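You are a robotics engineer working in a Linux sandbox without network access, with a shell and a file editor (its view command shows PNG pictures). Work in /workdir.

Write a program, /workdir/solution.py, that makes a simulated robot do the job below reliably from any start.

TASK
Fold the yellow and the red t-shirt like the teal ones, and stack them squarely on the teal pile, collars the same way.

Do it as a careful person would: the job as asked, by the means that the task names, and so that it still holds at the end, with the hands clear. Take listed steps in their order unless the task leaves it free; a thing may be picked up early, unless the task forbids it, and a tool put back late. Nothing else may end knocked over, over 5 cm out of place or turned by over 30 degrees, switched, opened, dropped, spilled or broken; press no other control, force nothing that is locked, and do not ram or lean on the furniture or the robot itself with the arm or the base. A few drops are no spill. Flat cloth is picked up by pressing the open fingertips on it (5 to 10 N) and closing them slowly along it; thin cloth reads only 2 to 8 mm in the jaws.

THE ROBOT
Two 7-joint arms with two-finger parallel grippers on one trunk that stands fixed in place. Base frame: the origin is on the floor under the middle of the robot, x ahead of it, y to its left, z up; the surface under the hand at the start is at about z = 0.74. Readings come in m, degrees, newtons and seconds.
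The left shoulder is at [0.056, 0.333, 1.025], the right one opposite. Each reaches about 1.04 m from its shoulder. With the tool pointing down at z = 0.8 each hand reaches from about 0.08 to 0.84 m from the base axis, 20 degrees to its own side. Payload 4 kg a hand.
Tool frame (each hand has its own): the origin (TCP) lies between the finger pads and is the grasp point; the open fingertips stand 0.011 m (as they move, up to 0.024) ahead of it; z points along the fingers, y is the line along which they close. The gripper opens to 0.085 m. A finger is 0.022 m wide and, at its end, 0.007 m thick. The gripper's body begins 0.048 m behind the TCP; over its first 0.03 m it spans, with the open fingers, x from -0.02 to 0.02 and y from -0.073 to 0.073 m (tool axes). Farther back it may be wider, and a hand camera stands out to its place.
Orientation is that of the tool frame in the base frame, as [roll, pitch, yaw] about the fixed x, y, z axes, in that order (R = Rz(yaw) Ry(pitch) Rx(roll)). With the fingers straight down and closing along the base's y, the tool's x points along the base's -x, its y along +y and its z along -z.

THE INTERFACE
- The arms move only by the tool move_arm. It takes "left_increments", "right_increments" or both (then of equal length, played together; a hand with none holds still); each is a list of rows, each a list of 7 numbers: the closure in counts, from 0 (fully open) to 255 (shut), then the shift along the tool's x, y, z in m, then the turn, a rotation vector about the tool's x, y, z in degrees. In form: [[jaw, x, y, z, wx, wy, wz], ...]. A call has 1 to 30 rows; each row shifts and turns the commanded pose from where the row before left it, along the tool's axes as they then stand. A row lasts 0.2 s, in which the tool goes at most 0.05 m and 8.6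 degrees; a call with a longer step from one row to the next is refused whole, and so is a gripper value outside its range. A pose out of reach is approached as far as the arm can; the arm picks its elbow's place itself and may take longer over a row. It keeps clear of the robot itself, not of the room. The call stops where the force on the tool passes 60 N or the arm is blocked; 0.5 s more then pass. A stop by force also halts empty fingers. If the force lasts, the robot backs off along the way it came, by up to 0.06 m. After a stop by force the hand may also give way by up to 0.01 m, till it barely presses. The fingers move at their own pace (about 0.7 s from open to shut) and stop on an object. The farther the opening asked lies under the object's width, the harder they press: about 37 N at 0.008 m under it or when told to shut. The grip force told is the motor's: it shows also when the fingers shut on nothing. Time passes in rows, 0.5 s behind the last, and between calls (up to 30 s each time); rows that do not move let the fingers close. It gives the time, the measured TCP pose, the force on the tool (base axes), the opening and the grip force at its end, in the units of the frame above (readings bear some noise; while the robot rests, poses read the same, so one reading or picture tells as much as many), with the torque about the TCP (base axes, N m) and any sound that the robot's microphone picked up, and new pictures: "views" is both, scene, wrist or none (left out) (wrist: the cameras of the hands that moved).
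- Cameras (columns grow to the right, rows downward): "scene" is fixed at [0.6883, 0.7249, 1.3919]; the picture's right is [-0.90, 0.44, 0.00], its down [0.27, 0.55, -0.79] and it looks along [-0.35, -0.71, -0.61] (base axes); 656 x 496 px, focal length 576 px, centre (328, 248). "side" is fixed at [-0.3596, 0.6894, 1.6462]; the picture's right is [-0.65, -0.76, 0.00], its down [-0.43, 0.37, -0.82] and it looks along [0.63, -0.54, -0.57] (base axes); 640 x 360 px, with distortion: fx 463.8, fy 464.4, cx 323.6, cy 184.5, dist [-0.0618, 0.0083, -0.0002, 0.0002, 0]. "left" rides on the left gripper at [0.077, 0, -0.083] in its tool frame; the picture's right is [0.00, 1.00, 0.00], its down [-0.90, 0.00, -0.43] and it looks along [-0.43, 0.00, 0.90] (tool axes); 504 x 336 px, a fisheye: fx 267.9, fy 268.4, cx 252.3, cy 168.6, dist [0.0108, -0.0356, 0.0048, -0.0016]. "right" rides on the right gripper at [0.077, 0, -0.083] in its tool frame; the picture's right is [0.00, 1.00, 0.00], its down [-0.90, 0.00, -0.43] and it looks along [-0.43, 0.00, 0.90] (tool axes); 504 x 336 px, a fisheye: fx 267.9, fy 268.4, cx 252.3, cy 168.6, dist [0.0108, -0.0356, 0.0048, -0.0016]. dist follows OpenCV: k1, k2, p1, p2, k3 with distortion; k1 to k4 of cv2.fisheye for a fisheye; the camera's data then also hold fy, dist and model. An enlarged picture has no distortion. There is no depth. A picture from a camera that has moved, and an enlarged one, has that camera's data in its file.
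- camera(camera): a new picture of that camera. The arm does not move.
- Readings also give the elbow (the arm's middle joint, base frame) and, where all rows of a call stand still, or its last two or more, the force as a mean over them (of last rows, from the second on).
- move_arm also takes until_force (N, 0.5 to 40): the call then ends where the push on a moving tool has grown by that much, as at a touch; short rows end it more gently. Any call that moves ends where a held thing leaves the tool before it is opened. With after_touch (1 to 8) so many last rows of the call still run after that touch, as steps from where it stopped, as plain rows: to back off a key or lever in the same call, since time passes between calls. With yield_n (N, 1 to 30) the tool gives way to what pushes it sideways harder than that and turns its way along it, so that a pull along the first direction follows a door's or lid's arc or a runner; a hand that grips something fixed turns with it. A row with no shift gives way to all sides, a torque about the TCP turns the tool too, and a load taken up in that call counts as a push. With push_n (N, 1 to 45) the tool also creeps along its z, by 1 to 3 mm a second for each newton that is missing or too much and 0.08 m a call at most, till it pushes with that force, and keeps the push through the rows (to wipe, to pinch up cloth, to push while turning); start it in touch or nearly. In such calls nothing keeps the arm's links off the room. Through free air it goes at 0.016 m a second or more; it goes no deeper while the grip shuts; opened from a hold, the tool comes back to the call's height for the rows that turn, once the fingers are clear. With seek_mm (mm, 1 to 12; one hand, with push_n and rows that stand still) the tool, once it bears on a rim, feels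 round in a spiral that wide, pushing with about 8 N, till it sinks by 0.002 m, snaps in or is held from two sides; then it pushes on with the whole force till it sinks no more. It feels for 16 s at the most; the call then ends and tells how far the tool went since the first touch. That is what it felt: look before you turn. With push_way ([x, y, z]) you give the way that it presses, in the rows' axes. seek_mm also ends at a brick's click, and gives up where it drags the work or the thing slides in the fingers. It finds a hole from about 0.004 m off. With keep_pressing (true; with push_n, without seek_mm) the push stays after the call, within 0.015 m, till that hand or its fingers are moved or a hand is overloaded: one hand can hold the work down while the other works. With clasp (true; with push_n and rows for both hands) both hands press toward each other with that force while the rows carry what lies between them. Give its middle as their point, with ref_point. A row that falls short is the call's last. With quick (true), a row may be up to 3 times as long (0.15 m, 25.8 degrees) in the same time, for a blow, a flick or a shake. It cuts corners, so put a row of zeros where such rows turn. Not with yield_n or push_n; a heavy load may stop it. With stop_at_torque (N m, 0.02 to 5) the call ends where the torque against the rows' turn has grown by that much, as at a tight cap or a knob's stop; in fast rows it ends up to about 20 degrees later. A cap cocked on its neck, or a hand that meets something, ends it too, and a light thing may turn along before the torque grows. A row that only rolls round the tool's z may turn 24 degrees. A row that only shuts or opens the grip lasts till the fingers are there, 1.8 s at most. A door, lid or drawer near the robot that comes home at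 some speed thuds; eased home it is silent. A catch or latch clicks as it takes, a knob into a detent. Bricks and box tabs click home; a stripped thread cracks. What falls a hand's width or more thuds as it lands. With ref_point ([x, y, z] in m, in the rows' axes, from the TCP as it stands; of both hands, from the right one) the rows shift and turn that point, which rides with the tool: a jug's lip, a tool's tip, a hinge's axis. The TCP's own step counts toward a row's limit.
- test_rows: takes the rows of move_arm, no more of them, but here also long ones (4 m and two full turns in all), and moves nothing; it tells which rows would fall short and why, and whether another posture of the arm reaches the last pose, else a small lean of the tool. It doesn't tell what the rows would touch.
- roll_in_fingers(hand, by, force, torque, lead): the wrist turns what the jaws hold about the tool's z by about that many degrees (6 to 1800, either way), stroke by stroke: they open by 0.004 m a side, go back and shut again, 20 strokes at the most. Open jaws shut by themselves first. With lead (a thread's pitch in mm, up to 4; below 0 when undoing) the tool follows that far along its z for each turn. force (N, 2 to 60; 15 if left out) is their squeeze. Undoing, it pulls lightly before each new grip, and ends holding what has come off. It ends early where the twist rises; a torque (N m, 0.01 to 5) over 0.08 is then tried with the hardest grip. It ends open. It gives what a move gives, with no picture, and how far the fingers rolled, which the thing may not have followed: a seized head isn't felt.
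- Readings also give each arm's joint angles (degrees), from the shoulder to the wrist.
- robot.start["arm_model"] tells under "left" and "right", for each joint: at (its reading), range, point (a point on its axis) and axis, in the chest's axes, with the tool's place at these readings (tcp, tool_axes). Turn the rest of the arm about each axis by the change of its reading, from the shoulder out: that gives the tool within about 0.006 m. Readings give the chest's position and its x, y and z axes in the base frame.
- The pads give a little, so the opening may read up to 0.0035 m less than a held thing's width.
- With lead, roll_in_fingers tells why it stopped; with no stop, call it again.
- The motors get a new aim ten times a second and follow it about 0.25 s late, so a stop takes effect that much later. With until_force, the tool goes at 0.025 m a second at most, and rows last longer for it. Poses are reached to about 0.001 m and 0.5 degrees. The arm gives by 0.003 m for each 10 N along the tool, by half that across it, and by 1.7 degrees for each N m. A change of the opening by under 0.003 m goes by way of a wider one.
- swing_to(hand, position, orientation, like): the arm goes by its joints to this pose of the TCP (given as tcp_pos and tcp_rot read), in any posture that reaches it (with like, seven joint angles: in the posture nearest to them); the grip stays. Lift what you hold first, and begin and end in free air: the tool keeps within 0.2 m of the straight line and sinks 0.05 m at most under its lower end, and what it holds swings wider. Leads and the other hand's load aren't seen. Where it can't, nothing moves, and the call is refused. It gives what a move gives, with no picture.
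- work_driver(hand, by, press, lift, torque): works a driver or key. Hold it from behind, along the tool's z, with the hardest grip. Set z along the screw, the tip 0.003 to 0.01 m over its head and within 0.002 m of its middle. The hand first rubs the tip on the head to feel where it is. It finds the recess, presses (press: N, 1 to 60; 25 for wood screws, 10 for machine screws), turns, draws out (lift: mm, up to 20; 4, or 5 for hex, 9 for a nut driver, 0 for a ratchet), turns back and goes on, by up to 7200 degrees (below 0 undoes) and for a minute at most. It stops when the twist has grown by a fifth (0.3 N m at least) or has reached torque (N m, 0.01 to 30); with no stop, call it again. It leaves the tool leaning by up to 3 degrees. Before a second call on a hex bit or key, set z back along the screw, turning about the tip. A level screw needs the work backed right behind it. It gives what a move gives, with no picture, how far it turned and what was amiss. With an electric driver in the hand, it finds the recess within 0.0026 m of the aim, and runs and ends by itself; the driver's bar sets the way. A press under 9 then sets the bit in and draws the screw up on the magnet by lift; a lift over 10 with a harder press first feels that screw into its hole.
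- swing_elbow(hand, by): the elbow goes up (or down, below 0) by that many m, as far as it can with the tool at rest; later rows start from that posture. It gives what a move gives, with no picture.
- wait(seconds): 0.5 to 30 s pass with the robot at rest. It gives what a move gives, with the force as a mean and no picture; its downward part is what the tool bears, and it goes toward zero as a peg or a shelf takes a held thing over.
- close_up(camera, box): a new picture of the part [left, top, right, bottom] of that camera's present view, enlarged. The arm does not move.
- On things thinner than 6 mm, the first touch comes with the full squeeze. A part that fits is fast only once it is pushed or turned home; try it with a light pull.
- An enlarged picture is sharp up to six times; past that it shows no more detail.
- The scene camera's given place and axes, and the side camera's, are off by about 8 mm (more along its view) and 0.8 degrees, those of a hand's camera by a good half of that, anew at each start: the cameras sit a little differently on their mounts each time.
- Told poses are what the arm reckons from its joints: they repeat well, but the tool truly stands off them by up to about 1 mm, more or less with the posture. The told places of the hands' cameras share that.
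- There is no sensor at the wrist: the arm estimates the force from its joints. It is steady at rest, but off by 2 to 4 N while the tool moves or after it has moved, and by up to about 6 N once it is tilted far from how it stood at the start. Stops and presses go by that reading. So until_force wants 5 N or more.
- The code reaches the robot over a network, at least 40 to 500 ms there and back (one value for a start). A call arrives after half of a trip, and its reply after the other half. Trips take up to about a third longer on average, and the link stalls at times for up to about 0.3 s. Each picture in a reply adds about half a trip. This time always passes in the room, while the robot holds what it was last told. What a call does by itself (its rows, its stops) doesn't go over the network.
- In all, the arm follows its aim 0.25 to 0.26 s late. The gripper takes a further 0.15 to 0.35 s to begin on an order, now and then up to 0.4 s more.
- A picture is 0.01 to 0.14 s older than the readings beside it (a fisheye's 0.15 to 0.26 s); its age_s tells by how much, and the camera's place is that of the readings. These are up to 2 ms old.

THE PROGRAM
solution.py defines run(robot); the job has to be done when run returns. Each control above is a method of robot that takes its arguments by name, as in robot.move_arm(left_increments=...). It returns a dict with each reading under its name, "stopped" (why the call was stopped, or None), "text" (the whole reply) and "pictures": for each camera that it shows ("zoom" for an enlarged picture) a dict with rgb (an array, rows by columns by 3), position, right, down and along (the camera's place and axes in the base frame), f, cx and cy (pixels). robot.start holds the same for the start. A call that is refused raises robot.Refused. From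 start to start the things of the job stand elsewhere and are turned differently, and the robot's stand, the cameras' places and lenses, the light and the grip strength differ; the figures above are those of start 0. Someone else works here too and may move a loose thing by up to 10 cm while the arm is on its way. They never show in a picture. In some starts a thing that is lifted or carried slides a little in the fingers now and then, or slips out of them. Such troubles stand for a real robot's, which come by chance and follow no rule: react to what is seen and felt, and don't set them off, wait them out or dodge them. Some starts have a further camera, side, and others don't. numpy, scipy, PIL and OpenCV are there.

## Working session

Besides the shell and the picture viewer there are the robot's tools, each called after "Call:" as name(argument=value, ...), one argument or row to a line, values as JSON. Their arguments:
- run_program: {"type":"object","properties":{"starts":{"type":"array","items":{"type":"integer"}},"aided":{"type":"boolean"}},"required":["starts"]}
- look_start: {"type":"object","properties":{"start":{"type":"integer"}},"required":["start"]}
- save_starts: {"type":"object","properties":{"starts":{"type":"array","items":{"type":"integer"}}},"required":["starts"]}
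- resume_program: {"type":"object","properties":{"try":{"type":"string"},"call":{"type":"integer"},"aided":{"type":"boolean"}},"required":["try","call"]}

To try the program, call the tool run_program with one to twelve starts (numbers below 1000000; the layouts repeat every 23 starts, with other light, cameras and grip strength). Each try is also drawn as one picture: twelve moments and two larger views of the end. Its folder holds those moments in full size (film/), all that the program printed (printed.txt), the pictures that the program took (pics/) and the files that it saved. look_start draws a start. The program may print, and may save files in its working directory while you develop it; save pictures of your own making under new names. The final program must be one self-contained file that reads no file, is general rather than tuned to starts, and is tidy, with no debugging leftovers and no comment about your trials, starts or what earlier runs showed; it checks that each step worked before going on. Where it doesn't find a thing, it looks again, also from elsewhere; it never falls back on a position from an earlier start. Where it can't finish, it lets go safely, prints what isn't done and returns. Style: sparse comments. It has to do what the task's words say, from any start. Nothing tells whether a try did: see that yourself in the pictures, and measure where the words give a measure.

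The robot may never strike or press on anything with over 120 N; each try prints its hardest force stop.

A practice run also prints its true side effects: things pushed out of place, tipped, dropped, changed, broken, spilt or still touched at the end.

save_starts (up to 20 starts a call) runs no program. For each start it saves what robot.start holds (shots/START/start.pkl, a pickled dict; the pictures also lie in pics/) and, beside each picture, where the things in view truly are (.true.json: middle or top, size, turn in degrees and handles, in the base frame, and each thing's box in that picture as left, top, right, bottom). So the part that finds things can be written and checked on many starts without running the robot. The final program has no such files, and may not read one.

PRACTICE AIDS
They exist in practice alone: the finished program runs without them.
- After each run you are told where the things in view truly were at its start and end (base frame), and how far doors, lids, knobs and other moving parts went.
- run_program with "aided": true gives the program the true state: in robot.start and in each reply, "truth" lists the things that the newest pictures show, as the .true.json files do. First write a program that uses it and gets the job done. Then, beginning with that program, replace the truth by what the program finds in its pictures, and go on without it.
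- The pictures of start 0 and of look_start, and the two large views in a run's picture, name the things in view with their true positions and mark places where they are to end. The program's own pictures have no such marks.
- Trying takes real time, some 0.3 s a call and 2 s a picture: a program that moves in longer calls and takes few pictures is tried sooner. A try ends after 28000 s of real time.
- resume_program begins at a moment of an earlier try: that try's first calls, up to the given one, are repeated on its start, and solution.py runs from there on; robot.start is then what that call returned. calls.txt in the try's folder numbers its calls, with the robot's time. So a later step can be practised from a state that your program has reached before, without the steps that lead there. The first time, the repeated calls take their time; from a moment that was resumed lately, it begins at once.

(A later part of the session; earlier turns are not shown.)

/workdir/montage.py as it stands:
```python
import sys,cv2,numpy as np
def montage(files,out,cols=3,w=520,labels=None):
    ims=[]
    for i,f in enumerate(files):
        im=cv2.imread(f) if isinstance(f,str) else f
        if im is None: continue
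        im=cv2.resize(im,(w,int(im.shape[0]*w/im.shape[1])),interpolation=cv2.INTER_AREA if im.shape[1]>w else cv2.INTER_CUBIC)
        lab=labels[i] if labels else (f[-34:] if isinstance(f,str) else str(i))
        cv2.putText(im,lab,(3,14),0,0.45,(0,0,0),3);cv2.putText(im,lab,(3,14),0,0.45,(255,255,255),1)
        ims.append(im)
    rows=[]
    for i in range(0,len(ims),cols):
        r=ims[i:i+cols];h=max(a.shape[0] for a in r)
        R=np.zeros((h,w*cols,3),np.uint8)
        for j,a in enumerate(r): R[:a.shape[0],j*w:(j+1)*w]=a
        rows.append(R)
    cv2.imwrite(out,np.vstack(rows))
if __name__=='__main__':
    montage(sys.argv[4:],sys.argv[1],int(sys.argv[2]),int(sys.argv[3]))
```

View /workdir/tmp/m.png

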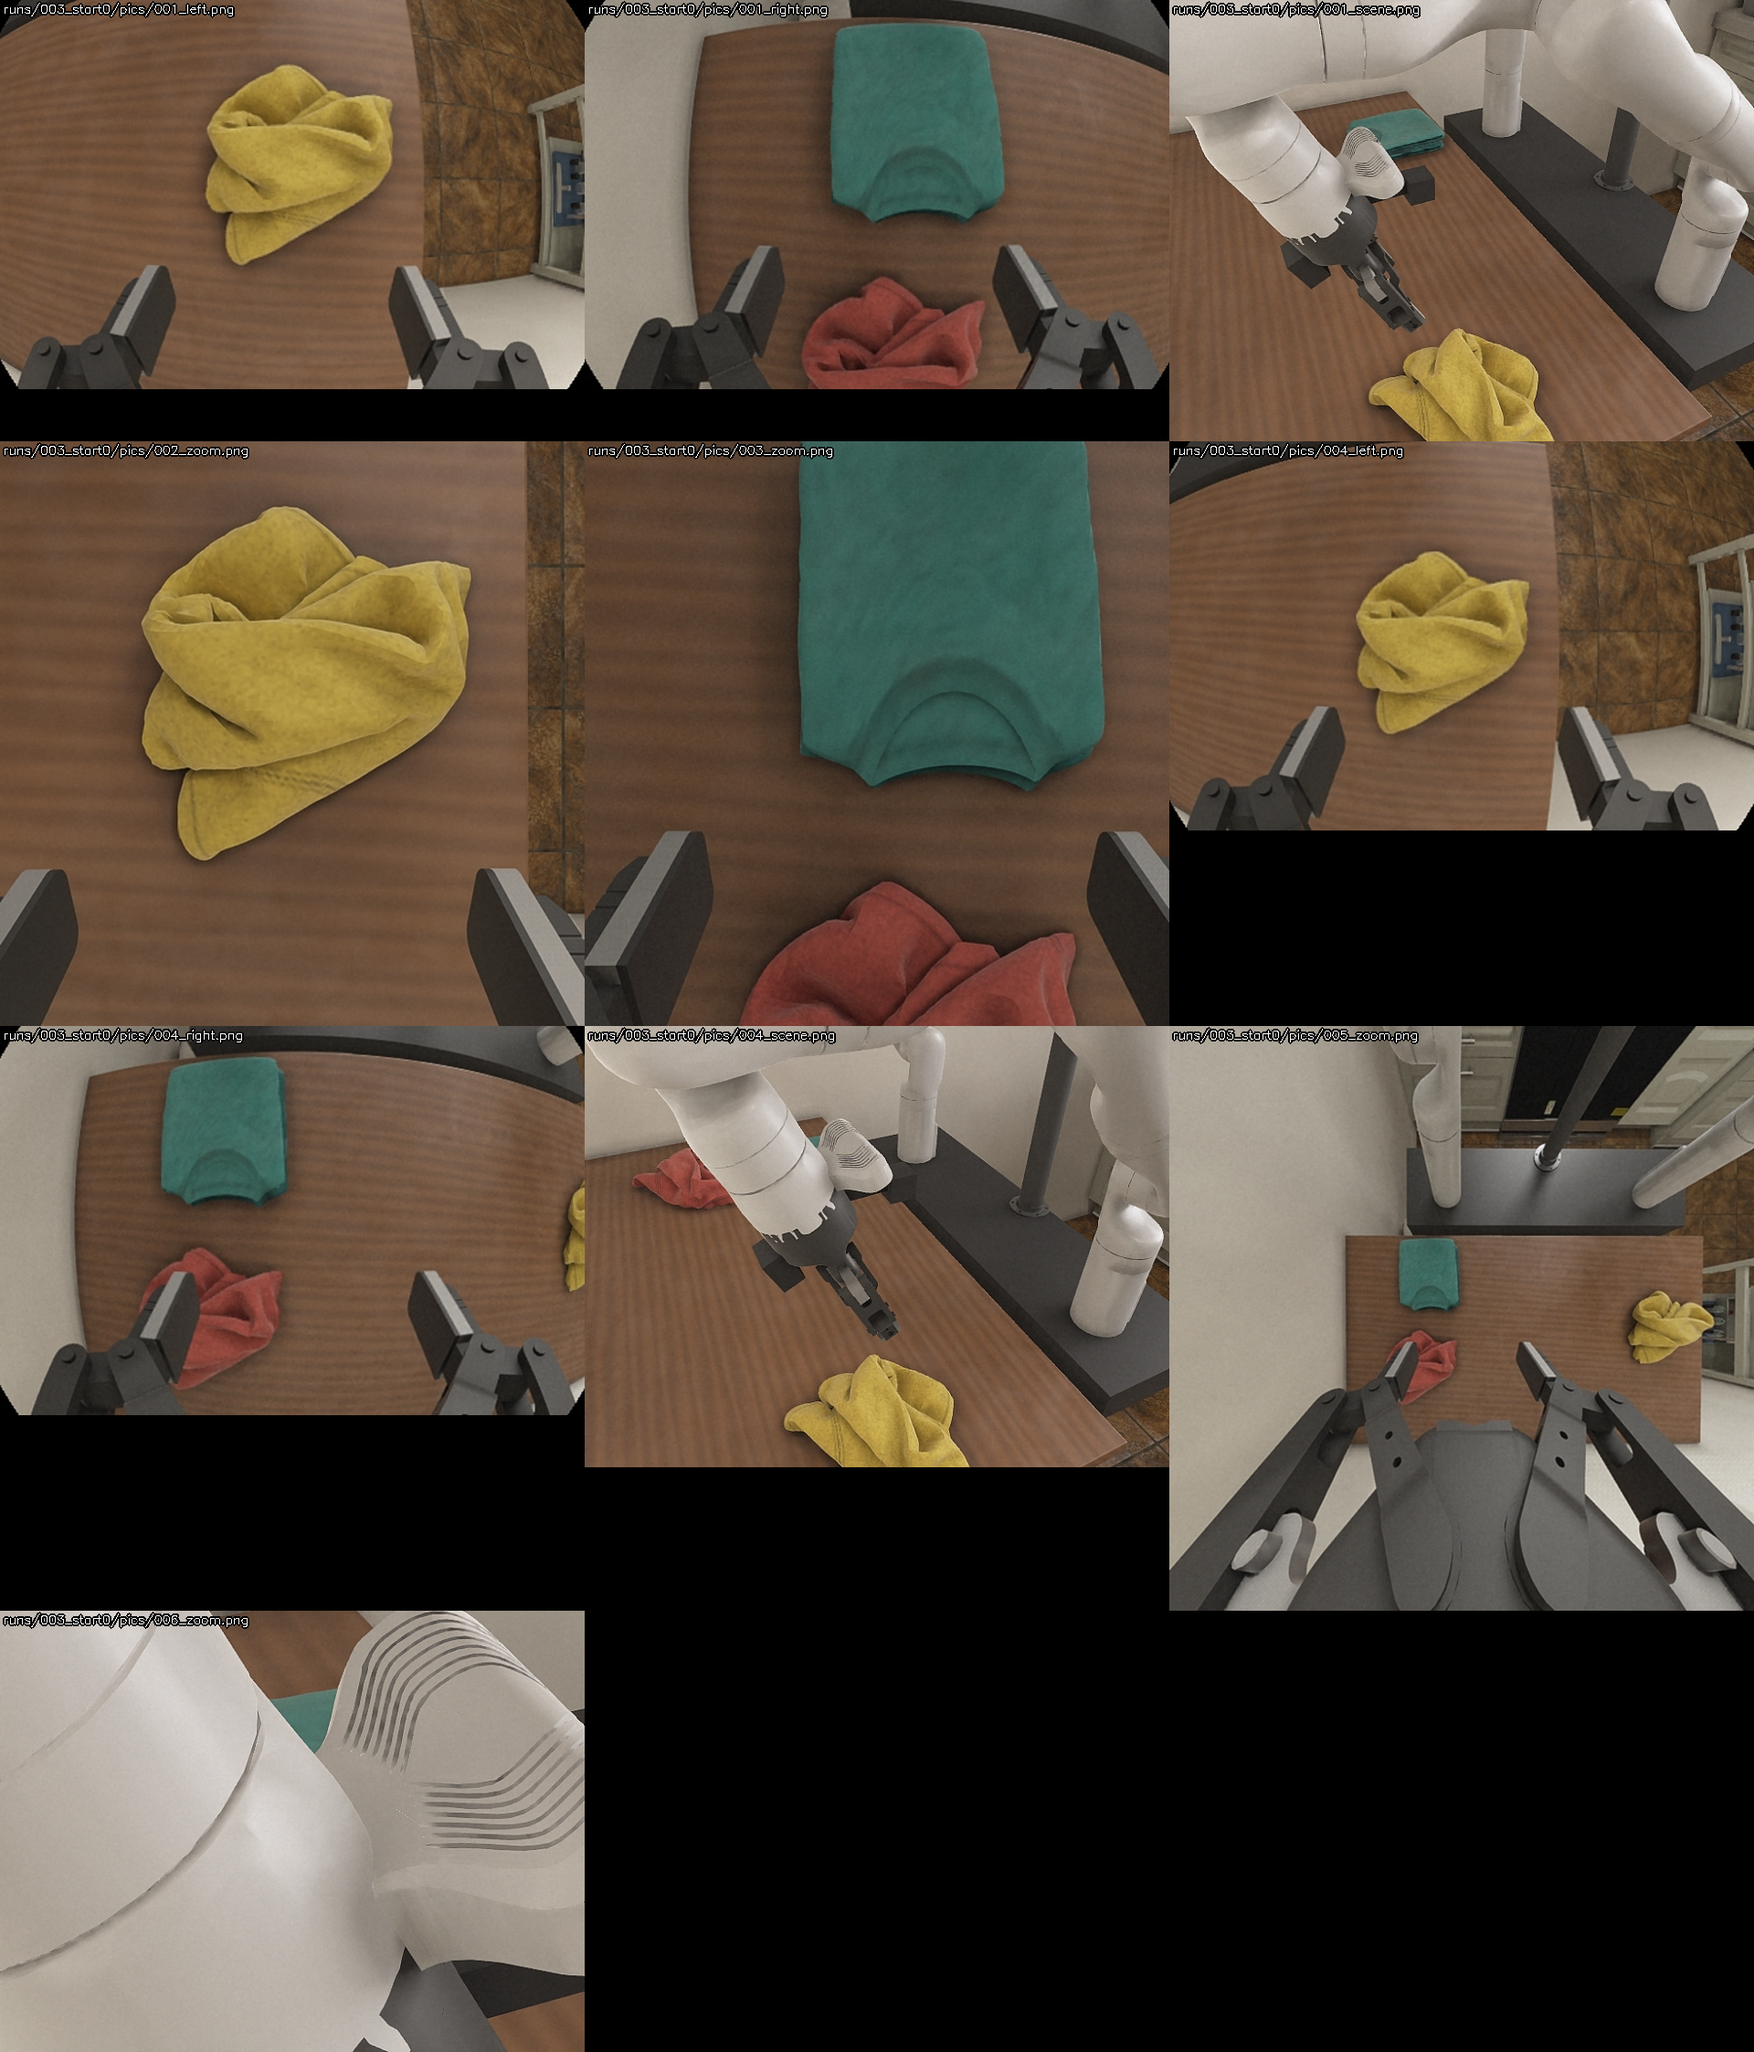

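View /workdir/runs/003_start0/film.png

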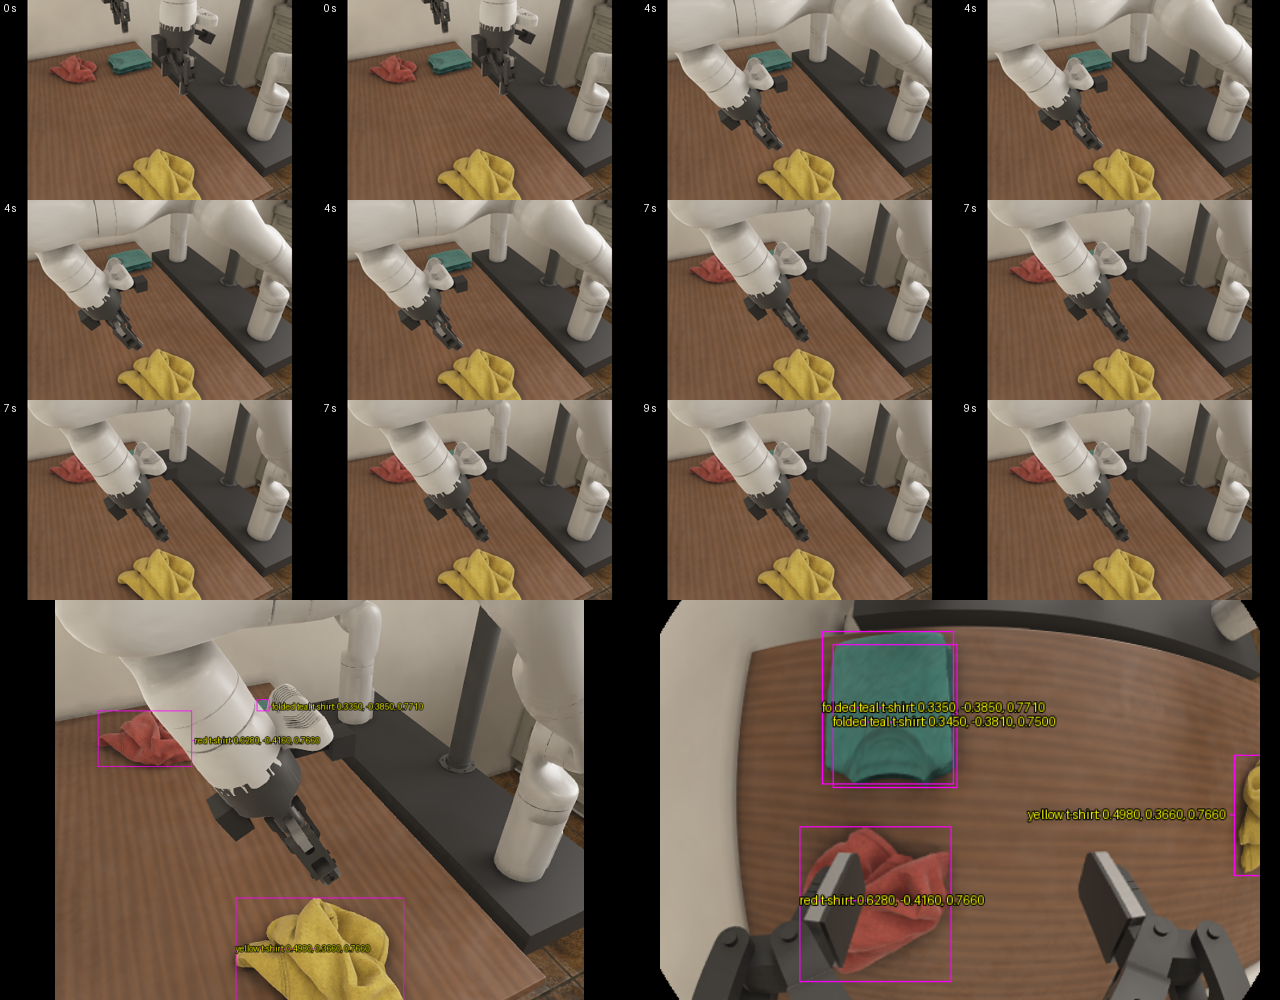

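```bash
cd /workdir; python3 - <<'E'
import json,numpy as np,pickle,glob
for s in range(23):
    T={}
    for f in glob.glob(f'shots/{s}/pics/*.true.json'):
        for t in json.load(open(f))['things']:
            if t['name'] not in T or t['centre'][2]>T[t['name']]['centre'][2]: T[t['name']]=t
    d=pickle.load(open(f'shots/{s}/start.pkl','rb'))
    out=[]
    for n,t in sorted(T.items()):
        c=np.array(t['centre'])
        if 'neck' in t:
            k=np.array(t['neck'])-c
            out.append(f"{n[:3]} {c[:2]} ang {np.degrees(np.arctan2(k[1],k[0])):.0f} {t['lies_open']}")
        else: out.append(f"{n[:3]} {c} {t.get('yaw')} {t.get('size')}")
    p=d['pictures']
    print(s,*out,'sc',p['scene']['position'].round(2),p['scene']['f'],p['scene'].get('model'),'side' in p,p['left']['rgb'].shape[1],p['left']['f'],d['chest position'][2])
E
```

```text
0 red [ 0.628 -0.416] ang 109 0.24 yel [0.498 0.366] ang 106 0.24 sc [0.69 0.72 1.39] 576.0 None True 504 267.9 1.0247
1 fol [ 0.435 -0.385  0.771] -89.0 [0.189, 0.229, 0.021] red [ 0.749 -0.368] ang 140 0.24 yel [0.526 0.305] ang 73 0.24 sc [0.67 0.98 1.64] 681.4 None True 504 267.9 1.0247
2 fol [ 0.485 -0.485  0.771] -89.0 [0.189, 0.229, 0.021] red [ 0.797 -0.462] ang 94 0.24 yel [0.634 0.243] ang 106 0.24 sc [0.83 0.62 1.38] 597.1 None True 504 267.9 1.0246
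3 fol [ 0.435 -0.385  0.771] -89.0 [0.189, 0.229, 0.021] red [ 0.756 -0.397] ang 108 0.24 yel [0.482 0.319] ang 74 0.24 sc [0.08 0.44 1.57] 567.3 None True 504 267.9 1.0249
4 fol [ 0.435 -0.385  0.771] -89.0 [0.189, 0.229, 0.021] red [ 0.731 -0.363] ang 94 0.24 yel [0.49  0.296] ang 84 0.24 sc [0.72 0.65 1.46] 583.4 None True 504 267.9 1.0249
5 fol [ 0.435 -0.385  0.771] -89.0 [0.189, 0.229, 0.021] red [ 0.747 -0.413] ang 122 0.24 yel [0.535 0.3  ] ang 89 0.24 sc [0.75 0.63 1.51] 602.5 None True 504 267.9 1.0248
6 fol [ 0.385 -0.435  0.771] -89.0 [0.189, 0.229, 0.021] red [ 0.678 -0.431] ang 125 0.24 yel [0.47  0.289] ang 109 0.24 sc [0.8  0.69 1.88] 681.4 None True 504 267.9 1.0247
7 fol [ 0.335 -0.385  0.771] -89.0 [0.189, 0.229, 0.021] red [ 0.64  -0.368] ang 131 0.24 yel [0.394 0.291] ang 98 0.24 sc [0.76 0.65 1.38] 607.4 None True 504 267.9 1.0249
8 fol [ 0.385 -0.335  0.771] -89.0 [0.189, 0.229, 0.021] red [ 0.694 -0.265] ang 118 0.24 yel [0.464 0.406] ang 110 0.24 sc [-0.11  1.1   1.99] 681.4 None True 504 267.9 1.025
9 fol [ 0.435 -0.385  0.771] -89.0 [0.189, 0.229, 0.021] red [ 0.727 -0.317] ang 109 0.24 yel [0.602 0.275] ang 90 0.24 sc [0.22 0.67 1.39] 612.4 None True 504 267.9 1.0249
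10 fol [ 0.435 -0.385  0.771] -89.0 [0.189, 0.229, 0.021] red [ 0.747 -0.377] ang 121 0.24 yel [0.609 0.334] ang 98 0.24 sc [0.5  0.64 1.53] 506.0 None True 504 267.9 1.0249
11 fol [ 0.385 -0.335  0.771] -89.0 [0.189, 0.229, 0.021] red [ 0.681 -0.35 ] ang 103 0.24 yel [0.526 0.329] ang 77 0.24 sc [0.73 0.72 1.42] 618.3 None True 504 267.9 1.0248
12 red [ 0.675 -0.364] ang 124 0.24 yel [0.473 0.291] ang 107 0.24 sc [0.75 0.59 1.42] 592.9 None True 504 267.9 1.0248
13 fol [ 0.335 -0.385  0.771] -89.0 [0.189, 0.229, 0.021] red [ 0.628 -0.32 ] ang 106 0.24 yel [0.515 0.29 ] ang 109 0.24 sc [0.56 0.51 1.59] 515.7 None True 504 267.9 1.0249
14 fol [ 0.335 -0.385  0.771] -89.0 [0.189, 0.229, 0.021] red [ 0.643 -0.368] ang 97 0.24 yel [0.452 0.307] ang 110 0.24 sc [-0.01  0.32  1.62] 607.8 None True 504 267.9 1.0249
15 fol [ 0.385 -0.735  0.771] -89.0 [0.189, 0.229, 0.021] red [ 0.71  -0.702] ang 138 0.24 yel [ 0.492 -0.038] ang 81 0.24 sc [0.75 0.44 1.4 ] 636.7 None True 504 267.9 1.0247
16 fol [ 0.385 -0.435  0.771] -89.0 [0.189, 0.229, 0.021] red [ 0.696 -0.452] ang 112 0.24 yel [0.506 0.323] ang 102 0.24 sc [0.79 0.48 1.61] 588.2 None True 504 267.9 1.0247
17 fol [ 0.385 -0.435  0.771] -89.0 [0.189, 0.229, 0.021] red [ 0.672 -0.474] ang 110 0.24 yel [0.521 0.273] ang 115 0.24 sc [ 0.8  -0.54  1.66] 423.8 None True 504 267.9 1.0249
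18 fol [ 0.485 -0.335  0.771] -89.0 [0.189, 0.229, 0.021] red [ 0.806 -0.37 ] ang 117 0.24 yel [0.662 0.359] ang 107 0.24 sc [0.91 0.65 1.5 ] 596.6 None True 504 267.9 1.025
19 fol [ 0.485 -0.334  0.771] -89.0 [0.189, 0.229, 0.021] red [ 0.815 -0.297] ang 136 0.24 yel [0.625 0.384] ang 76 0.24 sc [0.86 0.65 1.45] 558.1 None True 504 267.9 1.0248
20 fol [ 0.385 -0.635  0.771] -89.0 [0.189, 0.229, 0.021] red [ 0.675 -0.637] ang 122 0.24 yel [0.564 0.045] ang 74 0.24 sc [0.71 0.34 1.63] 594.1 None True 504 267.9 1.0248
21 fol [ 0.335 -0.385  0.771] -89.0 [0.189, 0.229, 0.021] red [ 0.641 -0.371] ang 133 0.24 yel [0.492 0.322] ang 73 0.24 sc [0.76 0.9  1.68] 681.4 None True 504 267.9 1.0247
22 fol [ 0.385 -0.435  0.771] -89.0 [0.189, 0.229, 0.021] red [ 0.727 -0.398] ang 139 0.24 yel [0.429 0.251] ang 67 0.24 sc [0.74 0.93 1.61] 681.4 None True 504 267.9 1.0247
```

```bash
cd /workdir; mkdir -p dev; cat > dev/lib0.py <<'E'
import numpy as np, time, pickle, cv2
from scipy.spatial.transform import Rotation as Rot
HANDS=('left','right')
DOWN=Rot.from_matrix(np.diag([-1.,1,-1]))
def ori(yaw=0,pitch=0,roll=0):
    return Rot.from_euler('z',yaw,degrees=True)*DOWN*Rot.from_euler('y',pitch,degrees=True)*Rot.from_euler('x',roll,degrees=True)
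class Bot:
    def __init__(s,robot):
        s.r=robot;s.st=robot.start;s.log=[];s.truth={}
        s.jaw={h:(255 if s.st[h+'_grasp_force']>3 else int(np.clip(255*(1-s.st[h+'_gripper_width']/0.085),0,255))) for h in HANDS}
        s.t0=time.time();s.note(s.st,'start')
    def note(s,st,what):
        for t in st.get('truth') or []:
            if isinstance(t,dict): s.truth[t['name'].split()[0]]=t
        s.log.append(st)
        if 'left_tcp_pos' in st:
            s.st=st
            print(f"[{len(s.log)-1}] {what} t={st['time']} real={time.time()-s.t0:.0f}",*[f"{h[0]} {np.round(st[h+'_tcp_pos'],3)} w{st[h+'_gripper_width']:.4f} F{st[h+'_contact_force']}" for h in HANDS],st['stopped'] or '',
              *[l for l in st['text'].split('\n') if not l.startswith(('left_','right_','time','chest','left joints','right joints','truth'))])
        return st
    def pos(s,h): return np.array(s.st[h+'_tcp_pos'])
    def rot(s,h): return Rot.from_euler('xyz',s.st[h+'_tcp_rot'],degrees=True)
    def go(s,*ways,step=0.045,turn=8.3,**kw):
        """ways: dicts hand->(pos,rot,jaw), optional n"""
        hands=[h for h in HANDS if any(h in w for w in ways)]
        cur={h:(s.pos(h),s.rot(h),s.jaw[h]) for h in hands};rows={h:[] for h in hands}
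        for w in ways:
            tg={};n=w.get('n',1)
            for h in hands:
                t=list(w.get(h,()))+[None]*3
                tg[h]=[cur[h][i] if t[i] is None else t[i] for i in range(3)];tg[h][0]=np.array(tg[h][0],float)
                n=max(n,int(np.ceil(np.linalg.norm(tg[h][0]-cur[h][0])/w.get('step',step))),int(np.ceil(np.degrees((cur[h][1].inv()*tg[h][1]).magnitude())/w.get('turn',turn))))
            for h in hands:
                p0,R0,j0=cur[h];p,R,j=tg[h];rv=(R0.inv()*R).as_rotvec()/n
                for i in range(n):
                    rows[h].append([int(round(j0+(j-j0)*(i+1)/n)),*(R0*Rot.from_rotvec(rv*i)).inv().apply((p-p0)/n).tolist(),*np.degrees(rv).tolist()])
                cur[h]=tuple(tg[h])
        N=len(rows[hands[0]]);views=kw.pop('views',None)
        for a in range(0,N,30):
            k=dict(kw)
            if views and a+30>=N:k['views']=views
            st=s.note(s.r.move_arm(**{h+'_increments':rows[h][a:a+30] for h in hands},**k),'move')
        for h in hands:s.jaw[h]=cur[h][2]
        return st
    def cam(s,c): return s.note(s.r.camera(camera=c),'cam')['pictures'][c]
    def zoom(s,c,box): return s.note(s.r.close_up(camera=c,box=box),'zoom')['pictures']['zoom']
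    def save(s): pickle.dump(s.log,open('log.pkl','wb'))
    def tr(s,c):
        t=s.truth[c];print(c,t['own_corners'],t['neck'],t['lies_open'],t['top_z'],t['corners']);return t
def run(robot):
    b=Bot(robot)
    try: main(b)
    finally: b.save()
E
cat > dev/e1.py <<'E'
def main(b):
    import os,socket
    print(os.getcwd(),type(b.st.get('truth')))
    R=ori(60)
    b.go(dict(left=([0.598,0.315,0.80],R,80),right=([0.45,-0.3,1.15],ori(-90),0)),views='wrist')
    b.go(dict(left=([0.598,0.315,0.775],)))
    b.go(dict(left=([0.598,0.315,0.745],)),until_force=7)
    b.go(dict(left=(None,None,255),n=6),push_n=7,views='wrist')
    b.go(dict(left=([0.55,0.3,1.0],)),dict(left=([0.55,0.1,1.3],)),views='both')
    b.tr('yellow')
E
cat dev/lib0.py dev/e1.py > solution.py
```

```text
(no output)
```

Call:
run_program(
  starts=[0],
  aided=true,
)

```text
start 0: the program ran to its end; ended at 15 s after 5 calls; force stops 0; side effects: tee yellow is still touched; picture: runs/004_start0/film.png
truly, at the start (base frame, m): yellow t-shirt middle [0.498, 0.366, 0.766], its own corners (two of the hem, then the upper outer ends) [[0.517, 0.364, 0.741], [0.469, 0.41, 0.741], [0.437, 0.438, 0.745], [0.583, 0.314, 0.741]], the middle of its top edge [0.466, 0.476, 0.741], 24% lying open; red t-shirt middle [0.628, -0.416, 0.766], its own corners (two of the hem, then the upper outer ends) [[0.647, -0.417, 0.741], [0.597, -0.373, 0.741], [0.564, -0.345, 0.745], [0.714, -0.465, 0.741]], the middle of its top edge [0.591, -0.307, 0.741], 24% lying open
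truly, at the end (base frame, m): yellow t-shirt middle [0.545, 0.166, 0.971], its own corners (two of the hem, then the upper outer ends) [[0.54, 0.076, 0.925], [0.505, 0.175, 0.762], [0.538, 0.2, 0.761], [0.545, 0.148, 1.18]], the middle of its top edge [0.598, 0.203, 0.976], 13% lying open; red t-shirt middle [0.628, -0.416, 0.766], its own corners (two of the hem, then the upper outer ends) [[0.647, -0.417, 0.741], [0.597, -0.373, 0.741], [0.564, -0.345, 0.745], [0.714, -0.465, 0.741]], the middle of its top edge [0.591, -0.307, 0.741], 24% lying open; folded teal t-shirt middle [0.335, -0.385, 0.771], turned -89.0 degrees; folded teal t-shirt middle [0.345, -0.381, 0.75], turned -91.0 degrees
[0] start t=0.0 real=0 l [0.443 0.315 1.076] w0.0851 F[0.0, 0.0, 0.0] r [ 0.455 -0.064  1.09 ] w0.0851 F[0.0, 0.0, 0.0] 
/workdir/runs/004_start0 <class 'list'>
[1] move t=3.0 real=6 l [0.598 0.315 0.8  ] w0.0584 F[-1.2, -0.6, 0.6] r [ 0.45 -0.3   1.15] w0.0851 F[1.5, 1.1, 0.3] 
[2] move t=4.2 real=11 l [0.598 0.315 0.775] w0.0584 F[-0.8, -0.6, -0.3] r [ 0.45 -0.3   1.15] w0.0851 F[1.2, 0.3, 0.6] 
[3] move t=5.9 real=18 l [0.598 0.315 0.764] w0.0584 F[0.2, -0.4, 1.2] r [ 0.45 -0.3   1.15] w0.0851 F[1.0, 0.6, 0.7] stopped in row 1 (left hand): the force on the tool changed by as much as was asked; the commanded pose now lies on the row's line, as far along as the tool got stopped in row 1 (left hand): the force on the tool changed by as much as was asked; the commanded pose now lies on the row's line, as far along as the tool got
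[4] move t=10.3 real=42 l [0.598 0.315 0.768] w0.0059 F[-2.4, 1.5, 8.0] r [ 0.45 -0.3   1.15] w0.0851 F[1.4, 0.3, 0.3] 
[5] move t=15.1 real=72 l [0.551 0.16  1.206] w0.0053 F[-0.3, -1.5, -1.7] r [ 0.45 -0.3   1.15] w0.0851 F[1.2, 0.0, 0.8]  left hand out of reach, approached as far as the arm can: row 13 (row 13: joint 6 at its end (1 is at the shoulder); short by 0.028 m and 0.0 degrees)
yellow [[0.531, 0.074, 0.925], [0.507, 0.18, 0.762], [0.54, 0.205, 0.761], [0.545, 0.148, 1.181]] [0.597, 0.204, 0.976] 0.13 1.211 [[0.455, 0.187, 0.84], [0.531, 0.074, 0.925], [0.617, 0.114, 0.852], [0.559, 0.262, 0.883]]
```

```bash
cd /workdir; d=$(ls -d runs/* | tail -1); cat $d/printed.txt; python3 montage.py tmp/m.png 3 560 $(ls $d/pics/*.png | grep -v /000_)
```

```text
[0] start t=0.0 real=0 l [0.443 0.315 1.076] w0.0851 F[0.0, 0.0, 0.0] r [ 0.455 -0.064  1.09 ] w0.0851 F[0.0, 0.0, 0.0] 
/workdir/runs/004_start0 <class 'list'>
[1] move t=3.0 real=6 l [0.598 0.315 0.8  ] w0.0584 F[-1.2, -0.6, 0.6] r [ 0.45 -0.3   1.15] w0.0851 F[1.5, 1.1, 0.3] 
[2] move t=4.2 real=11 l [0.598 0.315 0.775] w0.0584 F[-0.8, -0.6, -0.3] r [ 0.45 -0.3   1.15] w0.0851 F[1.2, 0.3, 0.6] 
[3] move t=5.9 real=18 l [0.598 0.315 0.764] w0.0584 F[0.2, -0.4, 1.2] r [ 0.45 -0.3   1.15] w0.0851 F[1.0, 0.6, 0.7] stopped in row 1 (left hand): the force on the tool changed by as much as was asked; the commanded pose now lies on the row's line, as far along as the tool got stopped in row 1 (left hand): the force on the tool changed by as much as was asked; the commanded pose now lies on the row's line, as far along as the tool got
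[4] move t=10.3 real=42 l [0.598 0.315 0.768] w0.0059 F[-2.4, 1.5, 8.0] r [ 0.45 -0.3   1.15] w0.0851 F[1.4, 0.3, 0.3] 
[5] move t=15.1 real=72 l [0.551 0.16  1.206] w0.0053 F[-0.3, -1.5, -1.7] r [ 0.45 -0.3   1.15] w0.0851 F[1.2, 0.0, 0.8]  left hand out of reach, approached as far as the arm can: row 13 (row 13: joint 6 at its end (1 is at the shoulder); short by 0.028 m and 0.0 degrees)
yellow [[0.531, 0.074, 0.925], [0.507, 0.18, 0.762], [0.54, 0.205, 0.761], [0.545, 0.148, 1.181]] [0.597, 0.204, 0.976] 0.13 1.211 [[0.455, 0.187, 0.84], [0.531, 0.074, 0.925], [0.617, 0.114, 0.852], [0.559, 0.262, 0.883]]
```

View /workdir/tmp/m.png

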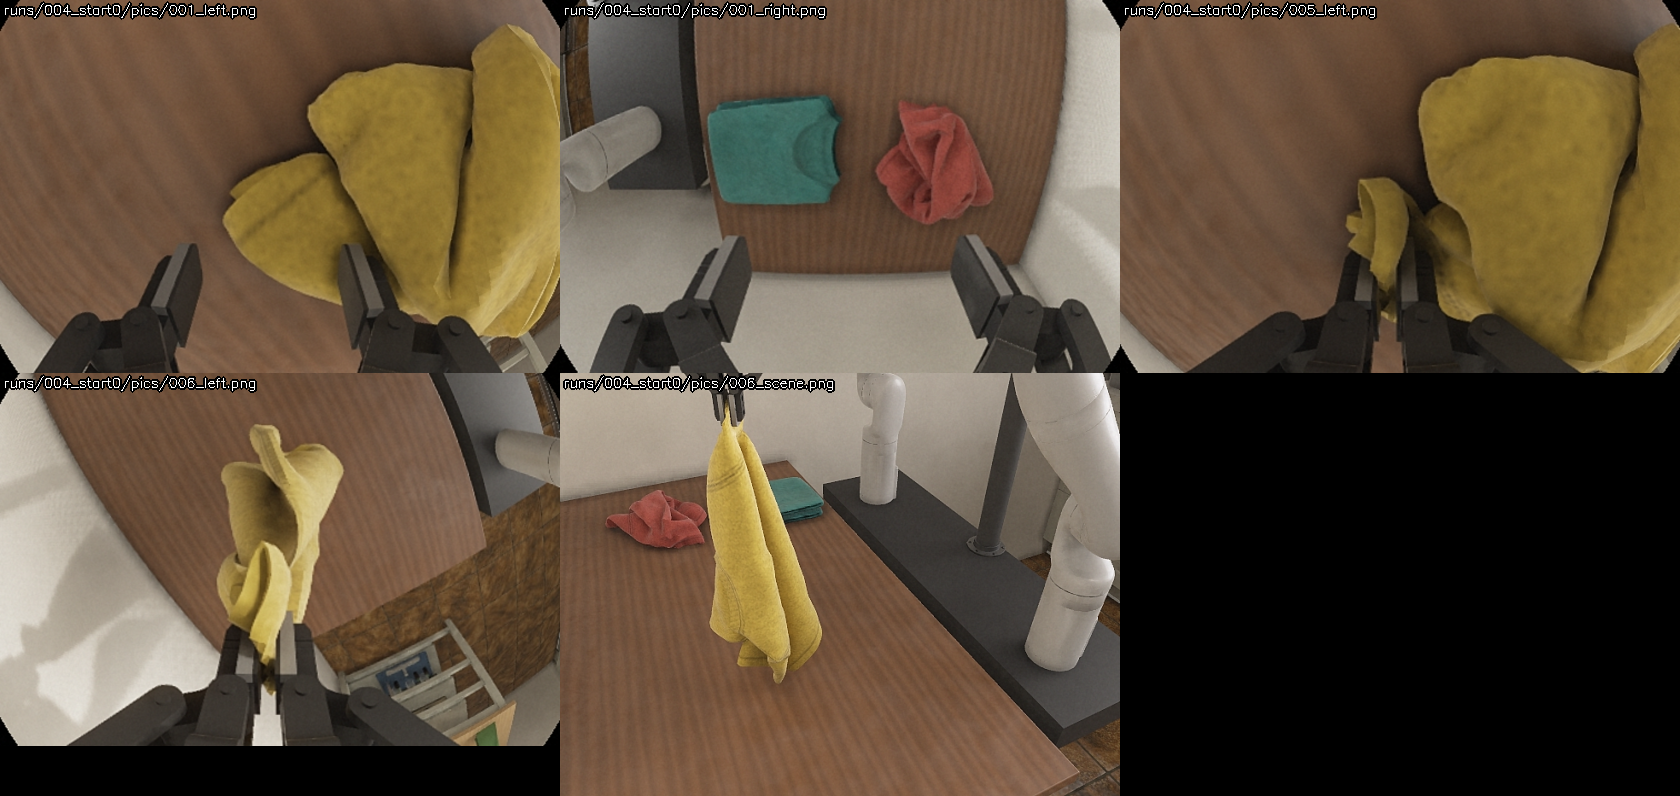

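```bash
cd /workdir; python3 -c "import mujoco; print(mujoco.__version__)"; cat > dev/e2.py <<'E'
def heap(b,c,pts):
    t=b.truth[c];cen=np.array(t['centre'][:2]);k=np.array(t['neck'][:2])-cen
    a=np.arctan2(k[1],k[0])-np.arctan2(0.110,-0.032);M=np.array([[np.cos(a),-np.sin(a)],[np.sin(a),np.cos(a)]])
    return [cen+M@(np.array(p)-[0.498,0.366]) for p in pts]
def main(b):
    print('began',time.strftime('%X'))
    A,B=heap(b,'yellow',[(0.595,0.318),(0.438,0.462)])
    RR=ori(48-180,30);RL=ori(110)
    b.go(dict(left=([*B,0.9],RL,110),right=([0.55,0.1,0.9],RR,90)),dict(left=([*B,0.775],),right=([*A,0.84],)),dict(right=([*A,0.775],)),views='wrist')
    b.go(dict(left=([*B,0.765],),right=([*A,0.765],)),dict(left=(None,None,255),right=(None,None,255),n=4),push_n=7,views='wrist')
    RR=ori(-180,30);RL=ori(180,30)
    b.go(dict(left=([*B,0.9],),right=([*A,0.9],)),dict(left=([0.66,0.17,1.27],RL),right=([0.66,-0.10,1.27],RR)),views='both')
    b.tr('yellow');b.cam('side')
    b.go(dict(left=([0.74,0.17,1.18],),right=([0.74,-0.10,1.18],)),dict(left=([0.32,0.17,0.79],),right=([0.32,-0.10,0.79],)),dict(left=([0.30,0.17,0.77],),right=([0.30,-0.10,0.77],)),views='both')
    b.go(dict(left=(None,None,100),right=(None,None,100),n=3),dict(left=([0.30,0.17,0.85],),right=([0.30,-0.10,0.85],)),dict(left=([0.52,0.03,1.22],ori(180,25),0),right=([0.4,-0.4,1.1],None,0)),views='both')
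    b.tr('yellow')
    b.zoom('left',[90,10,414,326])
    print('ended',time.strftime('%X'))
E
cat dev/lib0.py dev/e2.py > solution.py
```

```text
3.10.0
```

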